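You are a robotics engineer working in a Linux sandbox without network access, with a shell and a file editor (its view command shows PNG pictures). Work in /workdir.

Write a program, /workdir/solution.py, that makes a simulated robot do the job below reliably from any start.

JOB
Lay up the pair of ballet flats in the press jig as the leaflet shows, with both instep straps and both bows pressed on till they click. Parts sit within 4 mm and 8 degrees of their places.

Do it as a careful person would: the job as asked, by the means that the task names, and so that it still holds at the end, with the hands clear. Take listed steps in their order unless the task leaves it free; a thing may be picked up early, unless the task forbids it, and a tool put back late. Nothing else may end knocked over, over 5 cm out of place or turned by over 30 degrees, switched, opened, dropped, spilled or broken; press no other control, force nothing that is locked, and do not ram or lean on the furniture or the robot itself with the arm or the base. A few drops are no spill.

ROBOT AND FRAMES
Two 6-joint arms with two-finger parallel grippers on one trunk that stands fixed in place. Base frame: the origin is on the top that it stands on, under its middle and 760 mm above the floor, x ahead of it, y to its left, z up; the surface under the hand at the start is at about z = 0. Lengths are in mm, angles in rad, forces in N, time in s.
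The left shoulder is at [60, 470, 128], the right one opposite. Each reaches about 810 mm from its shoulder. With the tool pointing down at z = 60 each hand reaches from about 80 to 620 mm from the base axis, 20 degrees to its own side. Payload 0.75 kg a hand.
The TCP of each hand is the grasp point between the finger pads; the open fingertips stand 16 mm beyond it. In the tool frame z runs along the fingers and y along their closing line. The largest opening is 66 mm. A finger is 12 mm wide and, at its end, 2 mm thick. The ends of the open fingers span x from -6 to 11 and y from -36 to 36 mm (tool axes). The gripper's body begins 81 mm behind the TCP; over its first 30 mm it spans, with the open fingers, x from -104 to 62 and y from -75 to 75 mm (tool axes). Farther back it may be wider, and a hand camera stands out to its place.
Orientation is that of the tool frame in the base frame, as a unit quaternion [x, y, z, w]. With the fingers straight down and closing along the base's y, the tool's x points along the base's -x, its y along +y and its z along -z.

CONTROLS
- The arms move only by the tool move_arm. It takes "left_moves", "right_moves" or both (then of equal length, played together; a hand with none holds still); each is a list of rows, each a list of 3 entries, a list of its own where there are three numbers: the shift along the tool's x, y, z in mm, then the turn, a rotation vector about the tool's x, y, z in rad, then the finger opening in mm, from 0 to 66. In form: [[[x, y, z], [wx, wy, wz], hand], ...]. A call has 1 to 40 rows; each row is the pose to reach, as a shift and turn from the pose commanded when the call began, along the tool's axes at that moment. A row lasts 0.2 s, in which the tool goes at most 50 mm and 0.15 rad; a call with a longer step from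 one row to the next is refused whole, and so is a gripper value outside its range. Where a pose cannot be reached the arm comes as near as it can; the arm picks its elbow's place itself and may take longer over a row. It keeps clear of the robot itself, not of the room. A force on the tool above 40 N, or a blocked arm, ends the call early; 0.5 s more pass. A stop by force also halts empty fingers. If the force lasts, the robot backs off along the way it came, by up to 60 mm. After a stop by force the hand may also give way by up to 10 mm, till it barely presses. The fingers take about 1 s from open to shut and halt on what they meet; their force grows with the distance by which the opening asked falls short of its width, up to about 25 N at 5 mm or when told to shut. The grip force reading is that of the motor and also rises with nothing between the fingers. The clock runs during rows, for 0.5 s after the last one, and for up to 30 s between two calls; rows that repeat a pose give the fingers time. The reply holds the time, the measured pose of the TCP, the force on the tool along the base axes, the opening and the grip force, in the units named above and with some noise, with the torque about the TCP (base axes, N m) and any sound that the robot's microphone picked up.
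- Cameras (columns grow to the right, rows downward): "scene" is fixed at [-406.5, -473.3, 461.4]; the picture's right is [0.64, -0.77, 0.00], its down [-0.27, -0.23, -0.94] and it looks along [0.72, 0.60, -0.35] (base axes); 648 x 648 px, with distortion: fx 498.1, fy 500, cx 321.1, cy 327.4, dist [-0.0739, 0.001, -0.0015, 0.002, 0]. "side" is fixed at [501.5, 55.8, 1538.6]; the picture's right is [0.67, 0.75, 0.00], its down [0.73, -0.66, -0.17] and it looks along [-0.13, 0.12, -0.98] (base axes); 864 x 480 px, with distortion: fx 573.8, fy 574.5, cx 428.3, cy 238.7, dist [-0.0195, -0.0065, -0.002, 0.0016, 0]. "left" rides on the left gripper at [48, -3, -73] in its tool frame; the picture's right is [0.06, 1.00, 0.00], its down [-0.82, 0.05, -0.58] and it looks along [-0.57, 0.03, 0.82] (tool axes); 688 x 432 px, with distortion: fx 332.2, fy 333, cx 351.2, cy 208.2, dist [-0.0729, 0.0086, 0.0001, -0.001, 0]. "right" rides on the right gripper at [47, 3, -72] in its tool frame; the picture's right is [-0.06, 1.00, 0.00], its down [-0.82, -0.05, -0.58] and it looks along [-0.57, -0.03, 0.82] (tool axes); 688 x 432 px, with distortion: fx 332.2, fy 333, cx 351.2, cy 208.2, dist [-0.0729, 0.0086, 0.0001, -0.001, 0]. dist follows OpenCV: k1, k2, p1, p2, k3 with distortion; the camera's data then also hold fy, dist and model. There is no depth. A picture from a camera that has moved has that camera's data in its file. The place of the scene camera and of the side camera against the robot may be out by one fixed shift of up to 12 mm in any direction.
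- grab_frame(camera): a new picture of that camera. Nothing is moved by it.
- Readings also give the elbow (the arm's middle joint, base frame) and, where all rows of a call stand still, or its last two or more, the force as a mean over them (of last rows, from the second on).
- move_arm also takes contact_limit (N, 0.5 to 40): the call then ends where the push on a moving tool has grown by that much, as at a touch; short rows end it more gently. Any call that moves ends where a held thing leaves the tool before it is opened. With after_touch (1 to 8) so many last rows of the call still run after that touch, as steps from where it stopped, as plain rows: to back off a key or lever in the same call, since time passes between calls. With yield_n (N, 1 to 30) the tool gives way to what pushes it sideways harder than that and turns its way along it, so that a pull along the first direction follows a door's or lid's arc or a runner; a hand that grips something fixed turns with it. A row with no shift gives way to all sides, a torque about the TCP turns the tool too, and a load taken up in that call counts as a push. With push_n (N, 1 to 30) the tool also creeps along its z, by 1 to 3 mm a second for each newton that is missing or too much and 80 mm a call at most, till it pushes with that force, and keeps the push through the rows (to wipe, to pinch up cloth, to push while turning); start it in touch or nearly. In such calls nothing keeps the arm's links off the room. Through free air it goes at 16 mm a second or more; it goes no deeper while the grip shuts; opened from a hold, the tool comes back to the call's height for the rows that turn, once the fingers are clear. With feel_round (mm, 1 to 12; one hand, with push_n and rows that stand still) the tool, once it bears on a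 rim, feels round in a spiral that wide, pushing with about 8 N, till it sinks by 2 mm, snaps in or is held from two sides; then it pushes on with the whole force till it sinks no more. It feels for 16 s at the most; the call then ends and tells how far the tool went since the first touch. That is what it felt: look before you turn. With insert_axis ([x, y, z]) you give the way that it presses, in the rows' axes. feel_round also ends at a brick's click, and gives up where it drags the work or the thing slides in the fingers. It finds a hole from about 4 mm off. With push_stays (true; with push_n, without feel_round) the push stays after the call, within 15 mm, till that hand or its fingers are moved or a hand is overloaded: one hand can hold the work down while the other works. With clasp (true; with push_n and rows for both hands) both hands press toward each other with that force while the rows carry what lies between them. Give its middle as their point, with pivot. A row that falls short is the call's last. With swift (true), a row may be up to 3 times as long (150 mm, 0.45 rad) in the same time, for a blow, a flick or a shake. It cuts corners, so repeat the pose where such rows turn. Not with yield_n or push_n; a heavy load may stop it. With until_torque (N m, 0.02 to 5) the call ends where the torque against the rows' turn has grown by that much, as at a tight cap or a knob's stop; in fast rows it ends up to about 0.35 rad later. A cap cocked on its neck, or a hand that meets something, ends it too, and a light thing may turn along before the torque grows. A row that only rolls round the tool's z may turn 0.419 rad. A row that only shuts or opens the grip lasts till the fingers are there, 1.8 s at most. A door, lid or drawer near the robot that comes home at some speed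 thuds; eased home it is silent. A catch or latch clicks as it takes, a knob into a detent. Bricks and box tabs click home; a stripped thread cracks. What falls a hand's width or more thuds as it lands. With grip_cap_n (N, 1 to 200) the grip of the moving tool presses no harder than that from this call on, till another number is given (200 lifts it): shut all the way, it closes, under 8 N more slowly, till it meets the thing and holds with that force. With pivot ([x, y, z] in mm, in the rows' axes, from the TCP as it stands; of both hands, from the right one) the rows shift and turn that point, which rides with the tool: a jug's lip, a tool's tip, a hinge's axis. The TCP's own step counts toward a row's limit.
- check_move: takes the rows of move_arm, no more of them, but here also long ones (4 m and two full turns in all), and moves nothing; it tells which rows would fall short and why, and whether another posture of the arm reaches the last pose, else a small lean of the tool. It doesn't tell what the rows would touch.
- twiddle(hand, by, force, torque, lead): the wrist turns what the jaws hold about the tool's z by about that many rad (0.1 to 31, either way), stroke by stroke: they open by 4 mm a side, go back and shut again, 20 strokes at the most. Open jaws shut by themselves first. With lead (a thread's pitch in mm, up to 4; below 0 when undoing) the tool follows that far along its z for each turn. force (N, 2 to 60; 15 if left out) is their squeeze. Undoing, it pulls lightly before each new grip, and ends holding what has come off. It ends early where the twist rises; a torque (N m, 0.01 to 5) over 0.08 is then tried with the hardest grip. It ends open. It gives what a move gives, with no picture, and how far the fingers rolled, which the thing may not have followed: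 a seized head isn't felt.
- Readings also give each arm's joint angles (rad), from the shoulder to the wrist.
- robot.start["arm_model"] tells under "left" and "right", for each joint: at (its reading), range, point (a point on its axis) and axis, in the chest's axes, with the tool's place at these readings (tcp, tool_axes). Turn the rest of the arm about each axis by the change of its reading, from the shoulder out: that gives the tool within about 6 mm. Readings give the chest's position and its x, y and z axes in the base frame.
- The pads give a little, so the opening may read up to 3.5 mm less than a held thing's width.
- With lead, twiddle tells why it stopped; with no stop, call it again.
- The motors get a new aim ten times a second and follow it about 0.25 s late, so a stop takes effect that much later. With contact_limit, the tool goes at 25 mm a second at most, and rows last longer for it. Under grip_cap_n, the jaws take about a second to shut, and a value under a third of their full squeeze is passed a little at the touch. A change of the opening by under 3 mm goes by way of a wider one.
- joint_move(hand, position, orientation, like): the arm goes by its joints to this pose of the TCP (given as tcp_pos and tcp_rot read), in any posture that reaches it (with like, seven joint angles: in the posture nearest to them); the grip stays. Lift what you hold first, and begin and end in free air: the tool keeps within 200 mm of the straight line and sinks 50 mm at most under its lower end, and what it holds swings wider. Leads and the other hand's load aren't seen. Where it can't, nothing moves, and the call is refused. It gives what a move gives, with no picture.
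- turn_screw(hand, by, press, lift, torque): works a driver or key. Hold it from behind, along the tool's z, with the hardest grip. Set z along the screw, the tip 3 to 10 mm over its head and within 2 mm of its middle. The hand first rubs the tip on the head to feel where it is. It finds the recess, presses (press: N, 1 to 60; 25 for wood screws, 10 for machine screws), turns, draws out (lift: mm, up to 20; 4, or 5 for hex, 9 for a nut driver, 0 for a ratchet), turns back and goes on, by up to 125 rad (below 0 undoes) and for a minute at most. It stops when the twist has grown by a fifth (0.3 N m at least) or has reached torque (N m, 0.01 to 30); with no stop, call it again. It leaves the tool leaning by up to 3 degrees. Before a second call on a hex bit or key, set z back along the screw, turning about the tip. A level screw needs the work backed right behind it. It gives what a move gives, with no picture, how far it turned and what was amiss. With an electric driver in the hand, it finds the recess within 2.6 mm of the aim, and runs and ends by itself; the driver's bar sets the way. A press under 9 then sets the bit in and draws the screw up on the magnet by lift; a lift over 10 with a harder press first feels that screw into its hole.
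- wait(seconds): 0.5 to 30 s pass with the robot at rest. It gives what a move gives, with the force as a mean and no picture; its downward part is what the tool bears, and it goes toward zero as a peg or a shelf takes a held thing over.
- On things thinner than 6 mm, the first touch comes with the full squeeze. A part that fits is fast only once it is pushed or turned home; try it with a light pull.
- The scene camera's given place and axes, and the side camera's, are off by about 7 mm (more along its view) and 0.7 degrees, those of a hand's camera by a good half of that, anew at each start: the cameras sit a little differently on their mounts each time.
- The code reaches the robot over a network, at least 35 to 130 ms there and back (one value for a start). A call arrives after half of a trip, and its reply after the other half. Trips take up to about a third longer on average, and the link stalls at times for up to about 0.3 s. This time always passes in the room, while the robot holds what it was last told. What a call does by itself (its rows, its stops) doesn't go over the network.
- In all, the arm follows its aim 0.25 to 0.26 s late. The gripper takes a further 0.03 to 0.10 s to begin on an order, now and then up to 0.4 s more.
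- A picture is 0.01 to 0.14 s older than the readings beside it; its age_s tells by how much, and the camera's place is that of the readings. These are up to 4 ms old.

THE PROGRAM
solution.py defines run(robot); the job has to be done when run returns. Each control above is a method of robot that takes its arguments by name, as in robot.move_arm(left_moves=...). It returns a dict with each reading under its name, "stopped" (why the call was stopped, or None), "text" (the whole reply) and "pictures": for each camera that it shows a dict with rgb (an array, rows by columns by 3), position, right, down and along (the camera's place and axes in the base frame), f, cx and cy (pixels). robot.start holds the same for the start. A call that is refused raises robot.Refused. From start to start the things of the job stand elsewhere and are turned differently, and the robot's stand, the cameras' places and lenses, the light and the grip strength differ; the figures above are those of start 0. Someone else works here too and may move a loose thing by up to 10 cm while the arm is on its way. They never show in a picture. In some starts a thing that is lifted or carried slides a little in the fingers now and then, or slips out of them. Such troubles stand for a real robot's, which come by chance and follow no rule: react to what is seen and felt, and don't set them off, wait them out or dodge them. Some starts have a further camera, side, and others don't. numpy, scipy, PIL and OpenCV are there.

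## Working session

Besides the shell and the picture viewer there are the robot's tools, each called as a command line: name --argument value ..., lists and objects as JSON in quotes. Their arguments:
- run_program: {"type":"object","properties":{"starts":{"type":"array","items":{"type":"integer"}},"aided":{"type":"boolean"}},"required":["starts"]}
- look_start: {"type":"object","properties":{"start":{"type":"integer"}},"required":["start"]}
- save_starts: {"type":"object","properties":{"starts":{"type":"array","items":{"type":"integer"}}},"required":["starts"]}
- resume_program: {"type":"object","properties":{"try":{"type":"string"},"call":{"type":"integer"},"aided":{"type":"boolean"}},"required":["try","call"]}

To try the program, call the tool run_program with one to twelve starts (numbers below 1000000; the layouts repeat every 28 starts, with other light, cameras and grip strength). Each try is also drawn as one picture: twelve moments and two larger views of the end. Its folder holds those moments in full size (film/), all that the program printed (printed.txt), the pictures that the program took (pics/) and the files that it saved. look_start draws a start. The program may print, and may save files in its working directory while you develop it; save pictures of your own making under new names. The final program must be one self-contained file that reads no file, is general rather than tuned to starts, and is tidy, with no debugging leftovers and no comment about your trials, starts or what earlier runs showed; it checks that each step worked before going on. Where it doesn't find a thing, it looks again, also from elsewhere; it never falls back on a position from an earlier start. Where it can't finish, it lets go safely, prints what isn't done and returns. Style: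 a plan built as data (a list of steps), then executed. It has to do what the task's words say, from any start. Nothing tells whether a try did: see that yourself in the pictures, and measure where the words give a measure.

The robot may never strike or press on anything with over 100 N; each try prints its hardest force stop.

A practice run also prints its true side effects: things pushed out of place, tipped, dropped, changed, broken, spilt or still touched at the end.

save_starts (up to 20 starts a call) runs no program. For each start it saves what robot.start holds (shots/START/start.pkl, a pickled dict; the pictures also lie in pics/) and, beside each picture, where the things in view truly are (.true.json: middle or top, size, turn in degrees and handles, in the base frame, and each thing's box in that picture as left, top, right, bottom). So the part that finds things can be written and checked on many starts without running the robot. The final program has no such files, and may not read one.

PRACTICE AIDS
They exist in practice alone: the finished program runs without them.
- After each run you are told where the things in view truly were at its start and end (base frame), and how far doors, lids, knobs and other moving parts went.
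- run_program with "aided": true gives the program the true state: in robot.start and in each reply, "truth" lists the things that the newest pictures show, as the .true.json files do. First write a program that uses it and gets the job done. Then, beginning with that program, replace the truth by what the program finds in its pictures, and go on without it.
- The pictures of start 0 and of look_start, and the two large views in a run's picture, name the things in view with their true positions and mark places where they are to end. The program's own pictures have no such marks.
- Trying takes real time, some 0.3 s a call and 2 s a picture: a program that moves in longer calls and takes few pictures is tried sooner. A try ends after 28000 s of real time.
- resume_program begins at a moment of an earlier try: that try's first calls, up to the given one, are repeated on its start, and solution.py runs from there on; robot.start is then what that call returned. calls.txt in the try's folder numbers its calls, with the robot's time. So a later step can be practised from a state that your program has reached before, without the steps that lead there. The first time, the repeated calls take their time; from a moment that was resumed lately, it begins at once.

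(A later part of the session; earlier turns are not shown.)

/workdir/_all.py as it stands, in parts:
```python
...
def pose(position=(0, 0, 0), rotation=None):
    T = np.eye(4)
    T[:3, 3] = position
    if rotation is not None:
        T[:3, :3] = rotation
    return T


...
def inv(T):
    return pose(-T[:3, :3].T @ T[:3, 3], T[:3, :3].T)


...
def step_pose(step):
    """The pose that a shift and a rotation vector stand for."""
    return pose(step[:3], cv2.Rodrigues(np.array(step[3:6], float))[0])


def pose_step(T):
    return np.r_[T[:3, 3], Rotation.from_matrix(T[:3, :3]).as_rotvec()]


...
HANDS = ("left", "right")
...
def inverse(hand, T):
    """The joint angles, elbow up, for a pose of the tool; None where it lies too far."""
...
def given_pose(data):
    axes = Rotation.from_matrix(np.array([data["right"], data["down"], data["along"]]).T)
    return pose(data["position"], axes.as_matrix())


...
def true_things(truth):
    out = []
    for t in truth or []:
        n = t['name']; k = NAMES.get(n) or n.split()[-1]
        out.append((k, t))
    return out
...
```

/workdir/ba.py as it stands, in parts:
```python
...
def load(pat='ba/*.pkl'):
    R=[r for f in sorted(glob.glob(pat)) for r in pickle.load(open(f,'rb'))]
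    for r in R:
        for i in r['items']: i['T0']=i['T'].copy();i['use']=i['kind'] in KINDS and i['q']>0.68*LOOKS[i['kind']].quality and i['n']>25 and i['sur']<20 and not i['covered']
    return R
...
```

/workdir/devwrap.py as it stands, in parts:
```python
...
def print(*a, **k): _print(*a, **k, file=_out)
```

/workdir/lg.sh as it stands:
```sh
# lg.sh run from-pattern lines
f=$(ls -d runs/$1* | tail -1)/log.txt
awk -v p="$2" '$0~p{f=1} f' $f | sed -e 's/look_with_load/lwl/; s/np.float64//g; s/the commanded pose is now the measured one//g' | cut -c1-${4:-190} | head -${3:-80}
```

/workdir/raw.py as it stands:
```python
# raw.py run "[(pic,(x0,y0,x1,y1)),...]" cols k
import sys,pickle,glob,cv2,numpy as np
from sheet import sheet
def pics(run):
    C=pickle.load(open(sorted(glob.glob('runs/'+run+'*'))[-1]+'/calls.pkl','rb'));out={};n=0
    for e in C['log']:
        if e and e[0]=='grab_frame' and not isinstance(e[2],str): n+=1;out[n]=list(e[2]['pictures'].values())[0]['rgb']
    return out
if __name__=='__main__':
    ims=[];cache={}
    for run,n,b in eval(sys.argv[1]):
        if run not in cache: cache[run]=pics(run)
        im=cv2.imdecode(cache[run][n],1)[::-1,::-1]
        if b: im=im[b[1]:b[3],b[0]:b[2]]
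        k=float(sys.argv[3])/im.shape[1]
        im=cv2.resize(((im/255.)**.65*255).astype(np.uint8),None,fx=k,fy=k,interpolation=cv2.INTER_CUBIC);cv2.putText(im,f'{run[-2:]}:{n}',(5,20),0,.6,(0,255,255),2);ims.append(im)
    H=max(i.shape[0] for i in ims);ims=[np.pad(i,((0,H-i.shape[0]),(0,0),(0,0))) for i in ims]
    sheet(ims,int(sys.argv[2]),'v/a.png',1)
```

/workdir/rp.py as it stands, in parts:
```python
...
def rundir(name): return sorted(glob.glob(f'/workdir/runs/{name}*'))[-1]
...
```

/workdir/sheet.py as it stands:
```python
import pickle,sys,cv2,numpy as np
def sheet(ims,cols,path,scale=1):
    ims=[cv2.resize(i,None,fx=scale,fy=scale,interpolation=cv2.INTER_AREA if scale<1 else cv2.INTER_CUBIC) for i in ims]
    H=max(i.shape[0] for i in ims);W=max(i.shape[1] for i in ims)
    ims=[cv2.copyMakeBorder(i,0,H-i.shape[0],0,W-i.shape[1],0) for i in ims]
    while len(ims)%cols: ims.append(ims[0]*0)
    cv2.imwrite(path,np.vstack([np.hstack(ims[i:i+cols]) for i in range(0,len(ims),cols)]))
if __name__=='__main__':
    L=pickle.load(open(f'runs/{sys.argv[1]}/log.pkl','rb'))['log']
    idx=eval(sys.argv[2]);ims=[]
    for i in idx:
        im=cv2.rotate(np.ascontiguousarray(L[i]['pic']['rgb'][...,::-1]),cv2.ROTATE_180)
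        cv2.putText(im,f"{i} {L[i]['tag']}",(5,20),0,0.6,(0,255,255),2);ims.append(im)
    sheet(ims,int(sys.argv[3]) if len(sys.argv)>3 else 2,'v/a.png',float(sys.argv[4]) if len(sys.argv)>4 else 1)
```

```bash
cd /workdir; cat > t19.py <<'E'
from rp import *
run,a,b=sys.argv[1],int(sys.argv[2]),int(sys.argv[3]);h=sys.argv[4]
C=pickle.load(open(rundir(run)+'/calls.pkl','rb'));S=C['start']
def rd(r,h): return pose(r[h+'_tcp_pos'],Rotation.from_quat(r[h+'_tcp_rot']).as_matrix())
M=inv(rd(S,h))@given_pose(S['pictures'][h])
np.set_printoptions(precision=4,suppress=True)
for i,e in enumerate(C['log'][a-1:b],a):
    nm,kw,r=e
    if isinstance(r,str): continue
    if nm=='grab_frame':
        T=given_pose(r['pictures'][h])@inv(M);s=f"{i} pic          {T[:3,3].round(1)} {(inverse(h,T)*1000).round()} age {r['pictures'][h].get('age_s')}"
    else: s=f"{i} {nm[:5]} t{r['clock']:.2f} {np.array(r[h+'_tcp_pos'])} {(inverse(h,rd(r,h))*1000).round()}"
    if nm=='joint_move': s+=f" cmd {(np.delete(kw['like'],2)*1000).round()}"
    print(s)
E
python3 t19.py 020_start53 69 105 left
```

```text
69 joint t95.70 [254.   56.4  64.8] [ 1242.   381.  1626.  -289.  1073. -1694.] cmd [ 1244.   374.  1630.  -296.  1065. -1688.]
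70 joint t96.50 [251.1  54.4  45.6] [ 1255.   412.  1650.  -312.  1024. -1662.] cmd [ 1256.   406.  1653.  -318.  1013. -1664.]
71 wait t97.90 [251.1  54.9  44.1] [ 1254.   414.  1652.  -311.  1022. -1665.]
72 pic          [252.9  53.9  44.4] [ 1252.   418.  1644.  -314.  1024. -1666.] age 0.077
73 joint t99.00 [253.3  57.4  64.4] [ 1242.   381.  1626.  -288.  1078. -1695.] cmd [ 1242.   349.  1614.  -287.  1080. -1695.]
74 joint t99.90 [250.5  54.2  45.6] [ 1257.   409.  1656.  -317.  1016. -1664.] cmd [ 1257.   405.  1653.  -321.  1015. -1666.]
75 wait t101.20 [250.4  54.7  44.1] [ 1258.   412.  1656.  -318.  1017. -1663.]
76 joint t102.10 [253.   57.4  64.5] [ 1243.   380.  1629.  -287.  1076. -1696.] cmd [ 1242.   349.  1614.  -287.  1080. -1695.]
77 joint t103.00 [251.4  54.6  46.4] [ 1253.   412.  1646.  -310.  1030. -1674.] cmd [ 1256.   406.  1650.  -318.  1018. -1669.]
78 wait t104.30 [251.5  54.7  45.6] [ 1254.   413.  1648.  -313.  1027. -1673.]
79 joint t105.20 [252.9  57.3  64.6] [ 1244.   382.  1624.  -288.  1082. -1692.] cmd [ 1242.   349.  1614.  -287.  1080. -1695.]
80 joint t106.00 [251.   54.5  45.7] [ 1254.   409.  1655.  -312.  1017. -1668.] cmd [ 1257.   406.  1653.  -320.  1015. -1665.]
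81 wait t107.40 [251.   54.7  45. ] [ 1255.   409.  1657.  -315.  1014. -1667.]
82 joint t108.20 [251.   55.   30.8] [ 1255.   433.  1670.  -323.   983. -1649.] cmd [ 1257.   432.  1666.  -329.   983. -1649.]
83 pic          [253.1  53.9  31. ] [ 1253.   438.  1662.  -326.   986. -1652.] age 0.094
84 joint t109.20 [250.8  53.6  32.2] [ 1256.   433.  1665.  -322.   986. -1654.] cmd [ 1253.   408.  1647.  -321.   991. -1655.]
85 joint t110.00 [251.3  53.6  56.1] [ 1256.   399.  1632.  -310.  1054. -1675.] cmd [ 1255.   367.  1617.  -306.  1057. -1682.]
86 joint t110.90 [252.7  56.3  64.8] [ 1245.   383.  1622.  -290.  1081. -1692.] cmd [ 1242.   352.  1608.  -286.  1086. -1696.]
87 joint t111.70 [250.8  54.4  45.1] [ 1256.   416.  1645.  -313.  1031. -1672.] cmd [ 1257.   411.  1644.  -318.  1028. -1666.]
88 wait t113.10 [250.9  54.5  44.6] [ 1257.   416.  1646.  -316.  1029. -1669.]
89 pic          [252.9  53.1  44.7] [ 1254.   422.  1636.  -317.  1033. -1675.] age 0.068
90 joint t114.10 [253.7  57.3  64.3] [ 1242.   384.  1623.  -288.  1082. -1692.] cmd [ 1242.   354.  1605.  -286.  1090. -1697.]
91 joint t115.00 [250.9  54.5  45.7] [ 1254.   416.  1642.  -308.  1035. -1671.] cmd [ 1256.   412.  1641.  -316.  1031. -1667.]
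92 wait t116.30 [251.1  54.2  44.6] [ 1254.   417.  1644.  -309.  1029. -1672.]
93 joint t117.20 [251.6  54.8  31.4] [ 1256.   440.  1657.  -326.  1001. -1646.] cmd [ 1256.   436.  1658.  -327.   994. -1649.]
94 pic          [253.6  53.6  31.6] [ 1254.   445.  1648.  -327.  1005. -1651.] age 0.099
95 joint t118.10 [251.9  53.1  33.2] [ 1257.   441.  1649.  -324.  1006. -1650.] cmd [ 1254.   415.  1634.  -322.  1010. -1654.]
96 joint t119.00 [251.9  53.1  56.5] [ 1258.   407.  1618.  -315.  1071. -1673.] cmd [ 1256.   374.  1603.  -308.  1075. -1681.]
97 joint t119.80 [253.4  56.7  65.2] [ 1242.   385.  1618.  -285.  1087. -1700.] cmd [ 1242.   353.  1620.  -287.  1088. -1695.]
98 joint t120.60 [251.3  54.9  45.8] [ 1254.   415.  1644.  -311.  1034. -1668.] cmd [ 1257.   412.  1643.  -320.  1031. -1663.]
99 wait t122.00 [251.3  54.9  45.3] [ 1254.   415.  1644.  -311.  1033. -1667.]
100 pic          [253.4  53.8  45.4] [ 1251.   422.  1634.  -311.  1039. -1673.] age 0.086
101 joint t123.00 [253.1  56.7  64.6] [ 1244.   385.  1620.  -288.  1085. -1697.] cmd [ 1242.   353.  1605.  -285.  1090. -1698.]
102 joint t123.90 [252.5  54.8  45.3] [ 1252.   417.  1641.  -311.  1035. -1676.] cmd [ 1257.   413.  1642.  -321.  1031. -1666.]
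103 wait t125.30 [251.4  54.4  44.4] [ 1257.   420.  1642.  -319.  1034. -1666.]
104 joint t126.10 [251.   54.5  31.1] [ 1257.   439.  1659.  -323.   997. -1656.] cmd [ 1255.   435.  1660.  -325.   991. -1653.]
105 pic          [253.   53.6  31.1] [ 1254.   444.  1651.  -325.  1001. -1659.] age 0.094
```

```bash
cd /workdir; cat > t20.py <<'E'
from rp import *
from scipy.optimize import least_squares
for run in sorted(glob.glob('runs/020_*'))+sorted(glob.glob('runs/014_*'))[:3]:
    C=pickle.load(open(run+'/calls.pkl','rb'));S=C['start']
    def rd(r,h): return pose(r[h+'_tcp_pos'],Rotation.from_quat(r[h+'_tcp_rot']).as_matrix())
    for h in HANDS:
        M=inv(rd(S,h))@given_pose(S['pictures'][h]);D=[];last=S
        for e in C['log']:
            nm,kw,r=e
            if isinstance(r,str): continue
            if nm=='grab_frame':
                if kw['camera']==h and lastnm=='wait': D.append((rd(last,h),given_pose(r['pictures'][h])))
            else: last=r
            lastnm=nm
        def res(x,full=0): return np.concatenate([pose_step(inv(R@M@step_pose(x[:6]))@pose(x[6:9])@G)*[1,1,1,100,100,100] for R,G in D])
        s=least_squares(res,np.zeros(9));r0=res(np.zeros(9)).reshape(-1,6);r1=s.fun.reshape(-1,6)
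        print(run[-2:],h[0],len(D),'before',np.sqrt((r0**2).mean(0))[:3],'after',np.sqrt((r1**2).mean(0)),'mount',s.x[:3],'base',s.x[6:])
print(S['pictures']['left'],S['left_tcp_rot'])
E
python3 t20.py
```

```text
46 l 36 before [1.14 0.64 0.59] after [0.18 0.17 0.16 0.11 0.1  0.08] mount [-1.09 -0.6  -0.53] base [-0.53 -1.12  0.17]
46 r 21 before [0.39 0.42 0.49] after [0.18 0.15 0.15 0.08 0.08 0.08] mount [ 0.31 -0.74 -0.3 ] base [-0.74  0.62 -0.44]
47 l 25 before [0.46 1.07 0.64] after [0.17 0.2  0.16 0.08 0.09 0.07] mount [-0.15 -1.05 -0.66] base [-1.14 -0.31  0.07]
47 r 24 before [0.59 0.47 0.29] after [0.18 0.21 0.14 0.1  0.1  0.08] mount [ 1.06 -0.6   0.82] base [-0.03  1.02 -0.78]
48 l 21 before [0.17 0.46 0.38] after [0.12 0.18 0.15 0.08 0.11 0.13] mount [-0.41 -0.01  1.57] base [ 0.95 -0.37 -1.2 ]
48 r 20 before [0.56 0.48 0.44] after [0.19 0.09 0.12 0.1  0.13 0.13] mount [-0.43 -0.69  0.08] base [-0.38 -0.59 -0.58]
49 l 26 before [0.98 0.62 0.48] after [0.19 0.13 0.09 0.1  0.09 0.08] mount [0.81 0.57 0.44] base [ 0.43  0.64 -0.01]
49 r 20 before [0.34 0.37 0.32] after [0.15 0.14 0.18 0.1  0.07 0.1 ] mount [-0.36  0.05  0.71] base [ 0.42 -0.45 -0.51]
50 l 22 before [0.69 0.5  0.42] after [0.13 0.18 0.19 0.09 0.09 0.08] mount [0.78 0.04 1.14] base [ 0.7   0.69 -0.71]
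50 r 17 before [0.42 0.45 0.29] after [0.16 0.15 0.19 0.06 0.06 0.09] mount [-0.7  -0.29  0.76] base [ 0.62 -0.59 -0.76]
51 l 22 before [0.36 0.59 0.3 ] after [0.15 0.2  0.15 0.06 0.08 0.08] mount [-0.13 -1.31  0.05] base [-0.88 -0.11 -0.54]
51 r 18 before [0.3  0.18 0.24] after [0.17 0.11 0.16 0.08 0.07 0.08] mount [ 0.3  -0.51  0.65] base [ 0.11  0.51 -0.88]
52 l 19 before [0.44 0.52 0.41] after [0.16 0.18 0.21 0.12 0.08 0.09] mount [-0.65  0.45 -1.79] base [-0.62 -1.13  1.87]
52 r 18 before [0.45 0.56 0.34] after [0.13 0.12 0.19 0.13 0.11 0.06] mount [ 0.26 -1.18  0.12] base [-0.64  0.62 -0.65]
53 l 27 before [0.93 0.84 0.39] after [0.16 0.21 0.13 0.16 0.12 0.11] mount [ 0.75 -0.66 -0.84] base [-0.78  0.68  0.44]
53 r 18 before [0.35 0.33 0.38] after [0.17 0.12 0.17 0.1  0.08 0.09] mount [ 0.3  -0.53  1.76] base [ 0.6   0.4  -1.68]
38 l 23 before [0.37 0.36 0.28] after [0.19 0.13 0.09 0.07 0.08 0.11] mount [ 0.04 -0.31 -0.89] base [-0.62 -0.29  0.51]
38 r 17 before [0.28 0.25 0.23] after [0.16 0.15 0.19 0.09 0.05 0.08] mount [ 0.31  0.27 -0.94] base [-0.21  0.55  1.04]
39 l 18 before [0.45 0.43 0.42] after [0.16 0.15 0.17 0.13 0.08 0.08] mount [-0.37  1.03 -0.73] base [ 0.68 -0.75  1.4 ]
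39 r 18 before [0.55 0.32 0.44] after [0.14 0.19 0.13 0.14 0.1  0.07] mount [-0.61 -0.78 -0.24] base [-0.68 -0.34 -0.53]
40 l 6 before [0.9  0.43 0.17] after [0.15 0.09 0.06 0.04 0.02 0.11] mount [-0.92  0.63 -0.81] base [ 0.48 -1.11  1.28]
40 r 7 before [0.53 0.8  0.36] after [0.11 0.14 0.16 0.09 0.05 0.06] mount [-0.29 -1.48  0.8 ] base [-0.89 -0.04 -1.37]
{'position': array([295.3,  79. , 289.7]), 'right': array([-0.05,  1.  ,  0.01]), 'down': array([0.82, 0.04, 0.57]), 'along': array([ 0.57,  0.04, -0.82]), 'f': 332.2, 'cx': 351.2, 'cy': 208.2, 'fy': 333.0, 'dist': array([-0.07,  0.01,  0.  , -0.  ,  0.  ]), 'model': 'radial', 'age_s': 0.104, 'rgb': None} [0.003, 1.0, 0.006, -0.004]
```

```bash
cd /workdir; cat > tr.py <<'E'
# tr.py run kind from to : true states of a kind over calls
from rp import *
run,kind,a,b=sys.argv[1],sys.argv[2],int(sys.argv[3]),int(sys.argv[4])
C=pickle.load(open(rundir(run)+'/calls.pkl','rb'));last=None
for i,e in enumerate(C['log'][a-1:b],a):
    if e is None or isinstance(e[2],str) or e[0]!='grab_frame': continue
    s=[(t['centre'],t['yaw']+90,t['tilt']) for k,t in true_things(e[2].get('truth')) if k==kind]
    if s!=last: print(i,s)
    last=s
E
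python3 tr.py 020_start47 heel 100 180; python3 tr.py 020_start48 heel 100 175; grep -h "   sits" runs/020*/log.txt | awk '{k=$2; n[k]++; a[k]=a[k]" "$5"/"$6} END{for(k in n) print k, a[k]}' | cut -c1-330
```

```text
100 [([250.0, 153.0, 35.0], 0.0, 1), ([226.0, -427.0, 7.0], -86.0, 0)]
105 [([250.0, 152.0, 21.0], 0.0, 1), ([226.0, -427.0, 7.0], -86.0, 0)]
111 [([250.0, 152.0, 35.0], 0.0, 1), ([226.0, -427.0, 7.0], -86.0, 0)]
122 [([250.0, 152.0, 20.0], 0.0, 1), ([226.0, -427.0, 7.0], -86.0, 0)]
128 [([249.0, 152.0, 18.0], 0.0, 4), ([226.0, -427.0, 7.0], -86.0, 0)]
161 [([222.0, 151.0, 90.0], 0.0, 1), ([226.0, -427.0, 7.0], -86.0, 0)]
165 [([248.0, 151.0, 35.0], 0.0, 0), ([226.0, -427.0, 7.0], -86.0, 0)]
170 [([248.0, 151.0, 21.0], 0.0, 0), ([226.0, -427.0, 7.0], -86.0, 0)]
176 [([249.0, 152.0, 17.0], 0.0, 0), ([226.0, -427.0, 7.0], -86.0, 0)]
107 [([248.0, 152.0, 17.0], 1.0, 0), ([249.0, 49.0, 21.0], 0.0, 0)]
113 [([248.0, 152.0, 17.0], 1.0, 0), ([248.0, 48.0, 18.0], 1.0, 3)]
151 [([248.0, 152.0, 17.0], 1.0, 0), ([223.0, 48.0, 89.0], 0.0, 1)]
155 [([248.0, 152.0, 17.0], 1.0, 0), ([249.0, 48.0, 33.0], 0.0, 0)]
160 [([248.0, 152.0, 17.0], 1.0, 0), ([248.0, 48.0, 19.0], 0.0, 0)]
166 [([248.0, 152.0, 17.0], 1.0, 0), ([248.0, 48.0, 17.0], 1.0, 0)]
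shank  0.7/-0.1 0.8/-0.5 1.5/1.2 0.8/-0.2 0.9/0.8 0.5/0.0 1.3/-0.7 1.3/-0.2 1.4/0.2 1.0/0.6 1.0/0.6 1.0/-0.0 1.7/0.7 0.7/1.0 1.2/0.0 0.4/0.2 1.4/0.6 0.9/0.1 0.7/0.2 0.9/1.1
insole  1.2/1.2 0.9/1.8 0.5/0.9 0.5/1.2 0.8/1.1 0.2/0.9 1.2/1.2 0.6/1.3 0.8/1.5 0.9/1.1 0.6/1.1 0.9/0.9 0.7/1.4 0.8/1.3 0.6/0.9 1.1/1.0
bow  0.5/0.1 0.4/-0.4 0.7/-0.1 0.6/0.1 0.3/-0.1 0.5/0.2 0.9/0.0 0.3/0.2 0.7/-0.2 0.8/-0.0 0.2/0.0 0.1/-0.1 0.2/-0.1 0.6/-0.3 0.3/-0.1 0.4/-0.2
strap  0.6/0.4 0.3/0.6 0.9/0.3 0.3/0.5 0.5/0.3 0.4/0.6 0.5/0.5 0.8/0.5 0.9/0.6 0.4/0.4 0.3/0.5 0.5/0.5 0.5/0.2 0.3/0.5 0.5/0.4 0.4/0.5
upper  0.9/0.5 0.6/0.9 0.7/0.9 0.2/0.9 1.0/0.2 0.7/0.9 1.4/0.3 0.4/0.5 1.1/0.4 0.8/1.1 0.8/0.6 0.8/0.6 1.4/0.2 0.8/0.4 0.9/0.3 0.7/0.8
gel  0.5/1.1 0.7/0.5 0.7/0.0 0.9/1.4 0.5/0.3 0.6/-0.3 1.1/1.9 0.2/-0.1 0.2/0.5 0.4/0.4 0.2/0.2 0.5/0.4 0.2/0.4 0.6/0.6 0.8/0.2 0.7/0.3 0.9/-0.1
heel  0.8/0.9 0.6/1.0 1.3/3.9 1.4/3.6 1.3/3.7 1.3/3.7 1.4/3.8 1.4/3.6 1.4/3.7 1.4/3.7 0.9/1.2 0.7/0.9 0.7/1.2 1.0/2.8 1.0/3.6 1.1/3.7 1.2/4.0 1.1/3.8 1.1/3.6 1.0/3.6 2.3/2.9 0.8/1.5 0.9/1.1 0.8/1.0 0.9/1.1 0.7/0.6 0.9/1.0 0.9/1.1 0.5/0.4 0.5/0.6 0.7/0.8 0.7/1.4
cushion  0.5/0.3 1.1/0.4 0.5/-0.5 0.4/0.2 0.4/-0.3 0.6/0.6 0.4/-0.2 0.5/-0.2 0.9/0.4 0.5/-0.2 0.5/-0.3 0.3/0.0 0.0/-0.3 1.5/3.1 0.8/1.0 0.4/-0.2 0.4/-0.2
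sole  1.1/0.3 0.4/0.0 0.5/0.2 0.6/-0.0 0.8/0.0 1.9/1.1 0.5/0.9 0.6/-0.3 0.7/0.2 0.7/0.1 0.8/0.1 0.9/-0.1 0.4/0.2 1.4/-0.0 1.0/0.7 0.5/0.0
```

```bash
cd /workdir; grep STOCK runs/020*/log.txt | sed 's/runs.020_start//; s/.log.txt:STOCK//' | cut -c1-620; ./lg.sh 020_start49 "STEP sole -1" 22 200 | grep -v "     c"
```

```text
46 insole(290,441)q0.97 upper(142,-187)q0.68 sole(270,328)q0.81 insole(288,-293)q0.97 upper(260,211)q0.81 sole(345,-177)q0.87 jig(323,44)q0.78 tray(305,475)q0.00 tray(296,-330)q0.00 leaflet(495,41)q0.83 heel(592,-246)q1.00 heel(590,342)q0.99 strap(448,203)q0.91 strap(546,-438)q0.92 bow(566,-334)q0.74 cushion(313,-371)q0.99 cushion(305,520)q0.96 gel(374,-366)q0.97 gel(246,538)q0.93 shank(240,-377)q0.96 shank(375,499)q0.93
47 insole(297,453)q0.97 upper(293,295)q0.80 upper(122,-34)q0.68 sole(306,-114)q0.87 sole(290,-254)q0.73 jig(313,99)q0.75 insole(285,-251)q0.98 sole(130,196)q0.88 tray(304,490)q0.00 tray(290,-288)q0.00 leaflet(443,51)q0.83 heel(542,457)q0.99 heel(217,-428)q0.88 strap(239,622)q0.95 strap(66,-260)q0.88 bow(522,-266)q0.76 bow(463,548)q0.73 cushion(304,-331)q0.96 cushion(293,534)q0.96 gel(231,537)q0.98 gel(366,-331)q0.95 shank(367,530)q0.93 shank(230,-331)q0.94
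48 insole(314,459)q0.98 sole(297,350)q0.84 sole(28,-228)q0.86 jig(320,98)q0.76 insole(310,-235)q0.98 upper(289,-76)q0.80 upper(323,263)q0.82 tray(311,496)q0.00 tray(310,-273)q0.00 leaflet(463,44)q0.85 heel(506,-264)q0.99 heel(489,602)q1.00 strap(513,343)q0.94 strap(569,-360)q0.90 bow(445,402)q0.72 bow(467,-367)q0.78 cushion(289,536)q0.98 cushion(317,-317)q0.97 gel(229,523)q0.99 gel(379,-326)q0.94 shank(362,551)q0.94 shank(245,-307)q0.97
49 insole(295,453)q0.97 sole(295,341)q0.81 sole(150,-224)q0.85 sole(323,-260)q0.69 insole(319,-257)q0.97 upper(312,-69)q0.80 upper(110,180)q0.70 jig(322,103)q0.79 tray(302,489)q0.00 tray(327,-294)q0.00 leaflet(461,103)q0.81 heel(393,-162)q0.95 heel(505,395)q0.98 strap(269,233)q0.91 strap(308,-424)q0.90 bow(540,-271)q0.72 cushion(290,533)q0.96 cushion(344,-335)q0.94 gel(403,-330)q0.00 gel(231,537)q0.00 shank(364,530)q0.92 shank(272,-342)q0.95
50 insole(317,463)q0.99 sole(344,337)q0.84 jig(324,94)q0.77 insole(309,-264)q0.98 upper(253,-59)q0.84 upper(129,192)q0.70 sole(327,-171)q0.86 tray(316,500)q0.00 tray(312,-301)q0.00 leaflet(470,72)q0.84 heel(353,-436)q0.90 heel(503,350)q1.00 strap(488,-271)q0.91 strap(547,455)q0.96 bow(465,462)q0.73 bow(539,-216)q0.77 cushion(324,-344)q0.93 cushion(297,540)q0.98 gel(235,531)q0.95 gel(386,-348)q0.96 shank(250,-341)q0.94 shank(371,552)q0.97
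51 insole(313,343)q0.98 upper(188,120)q0.79 upper(300,-169)q0.82 sole(291,254)q0.80 jig(319,-1)q0.77 insole(316,-371)q0.97 sole(249,-267)q0.81 tray(319,380)q0.00 tray(323,-408)q0.00 leaflet(463,10)q0.85 heel(289,507)q0.86 heel(522,-269)q0.99 strap(615,322)q0.88 strap(545,-417)q0.94 bow(513,405)q0.68 bow(553,-352)q0.69 cushion(337,-450)q0.98 cushion(306,423)q0.97 gel(244,424)q0.95 gel(400,-448)q0.89 shank(381,422)q0.96 shank(265,-453)q0.91
52 insole(316,394)q0.98 insole(268,-340)q0.99 upper(237,-107)q0.85 upper(245,250)q0.83 sole(61,209)q0.87 sole(353,-213)q0.85 jig(324,46)q0.78 tray(324,430)q0.00 tray(286,-373)q0.00 leaflet(469,105)q0.86 heel(561,518)q0.99 heel(588,-302)q0.99 strap(463,-323)q0.85 strap(385,585)q0.92 bow(505,-259)q0.80 bow(478,456)q0.71 cushion(315,-409)q0.00 cushion(316,474)q0.98 gel(372,-385)q0.97 gel(254,481)q0.97 shank(247,-435)q0.94 shank(389,467)q0.87
53 insole(302,362)q0.98 upper(142,28)q0.75 sole(352,199)q0.86 insole(307,-359)q0.98 upper(297,-166)q0.81 sole(269,-251)q0.84 jig(323,2)q0.82 tray(308,398)q0.00 tray(314,-396)q0.00 leaflet(486,99)q0.83 heel(587,381)q0.99 heel(611,-217)q1.00 strap(502,-263)q0.87 strap(510,457)q0.86 bow(462,361)q0.77 bow(543,-429)q0.77 cushion(329,-437)q0.99 cushion(297,442)q0.97 gel(392,-434)q0.90 gel(235,444)q0.98 shank(257,-441)q0.95 shank(372,439)q0.83
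STEP sole -1 call 280 real 415 cpu 39
   RELAY sole-1 top0 [ 322.7 -259.4    6.1] yaw -170 lean 0 q0.69
     hold right cost 66.8 [-25.    1.8  18.4   5.5   0.   50.4] lean 0
   LOST sole [ 323. -259.   -1.]
sole: the sole is not where it was
   pic60 c283 pick<pick tray:0.88/154/1/1 insole:0.99/256/0/0 sole:0.87/125/2/2 upper:0.77/150/2/2 gel:0.95/77/1/1 sole:0.51/53/1/21
     hold right cost 0.7 [-25.    1.8   2.6   5.5   0.   50.4] lean 0
   pic61 c287 pick<pick tray:0.99/46/1/1 jig:0.82/100/1/1 upper:0.69/160/2/2 shank:0.97/109/4/4 insole:0.95/78/6/6 sole:0.85/149/2/2
   pic62 c291 pick<pick insole:0.93/82/0/0 sole:0.94/191/2/2
   pic63 c297 lwl<pick insole:0.95/128/1/1 sole*:0.93/206/2/2
   pic64 c300 lwl<bring_near jig:0.86/51/1/1 sole:0.92/81/2/2 upper:0.85/271/1/1 heel:0.00/0/0/0 sole*:0.95/205/1/1
   pic65 c304 lwl<line_up jig:0.91/57/1/1 heel:0.00/0/0/0 sole*:0.95/202/0/0
```

```bash
cd /workdir; grep -n "LOST bow \[125" -A14 runs/020_start46/log.txt | cut -c1-250;  grep -n "SEARCH bow 8" -B9 runs/020_start46/log.txt | cut -c1-250
```

```text
478:   LOST bow [125. 260.  10.]
479-     strays 1 bow+1 top1 [129.3 260.6   8.6] yaw -0 lean 6 q0.81; bow+1 top0 [129.4 259.5   5.1] yaw 10 lean 6 q0.60; bow+1 top2 [129.5 257.5   0.4] yaw -167 lean 7 q0.57;
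480-   pic164 c791 search<search jig:0.71/83/1/1 upper:0.72/134/0/0 upper:0.71/121/0/0 tray:0.97/77/1/1 strap:0.76/44/1/1
481-   pic165 c793 look_closely<looks_round 
482-   pic166 c795 look_closely<looks_round jig:0.84/80/1/1 gel:0.00/0/0/0 gel:0.00/0/0/0
483-     strays 3 bow+1 top1 [129.2 262.8   8.9] yaw 1 lean 2 q0.88; bow+1 top1 [128.6 261.5   9.2] yaw -179 lean 3 q0.83; bow+1 top1 [128.7 262.3   9.1] yaw -179 lean 3 q0.82; bow+1 top2 [128.3 262.8   8.5] yaw -175 lean 32 q0.65;
484-   pic167 c797 look_closely<looks_round 
485-   SEARCH bow 4 views cpu 4: bow+1 top1 [129.7 261.6   8.8] yaw 1 lean 0 q0.88 TRUE [125.0, 262.0, 9.0] 2.0 tilt 90
486-   RELAY bow+1 top1 [129.7 261.6   8.8] yaw 1 lean 0 q0.88
487-     hold left cost 3.8 [-0.5  0.   4.6  8.8  0.  36.3] lean 36
488-   pic168 c799 pick<pick bow:0.90/86/1/1
489-     c802 approach off [ 0.3 -0.  -0.1] yaw 6.3 trim [-1  1 -3 -3 -3  5] F4
490-   pic169 c803 pick<pick bow:0.86/105/0/0
491-     c804 open 48 -> 47.9 moved [-0.5  0.  -0.9] F3
492-     c805 l lower  tip [129.5 261.    8.9] off [ 0.4 -0.5  0.6] dq [ 0 -1 -2  0  2  3] F3 w47.9
422-   pic144 c695 search<search jig:0.76/88/8/8 tray:0.95/154/0/0 upper:0.71/172/1/1 gel:0.76/22/1/1 upper:0.56/77/3/3
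423-   pic145 c697 search<search jig:0.84/114/4/4 upper:0.71/272/5/5 upper:0.80/162/3/3 tray:0.93/76/1/1 strap:0.83/68/0/0
424-   pic146 c699 search<search upper:0.79/177/4/4 upper:0.68/203/4/4 jig:0.80/67/10/10 strap:0.61/41/1/1 strap:0.74/41/1/1
425-     strays 1 bow+1 top0 [533.4 464.2   7.5] yaw -158 lean 6 q0.63; bow+1 top2 [533.5 464.8   6. ] yaw -161 lean 3 q0.62; bow+1 top1 [532.3 467.7   7.2] yaw 29 lean 17 q0.55;
426-   pic147 c701 search<search 
427-   pic148 c703 look_closely<looks_round 
428-   pic149 c705 look_closely<looks_round 
429-     strays 3 bow+1 top2 [532.6 468.4   2. ] yaw 21 lean 3 q0.76; bow+1 top0 [533.8 467.7   3.4] yaw -159 lean 3 q0.76; bow+1 top2 [529.  467.9   0.2] yaw 22 lean 1 q0.75; bow+1 top0 [540.6 462.9   2.3] yaw 21 lean 4 q0.75;
430-   pic150 c707 look_closely<looks_round 
431:   SEARCH bow 8 views cpu 5: bow+1 top2 [534.3 465.9   4.4] yaw 22 lean 0 q0.76 TRUE [527.0, 474.0, 5.0] 23.0 tilt 0
```

```bash
cd /workdir; python3 raw.py "[('020_start46',n,(200,90,480,300)) for n in (148,149,150,165,166,167,168,169,170)]" 3 420
```

```text
(no output)
```

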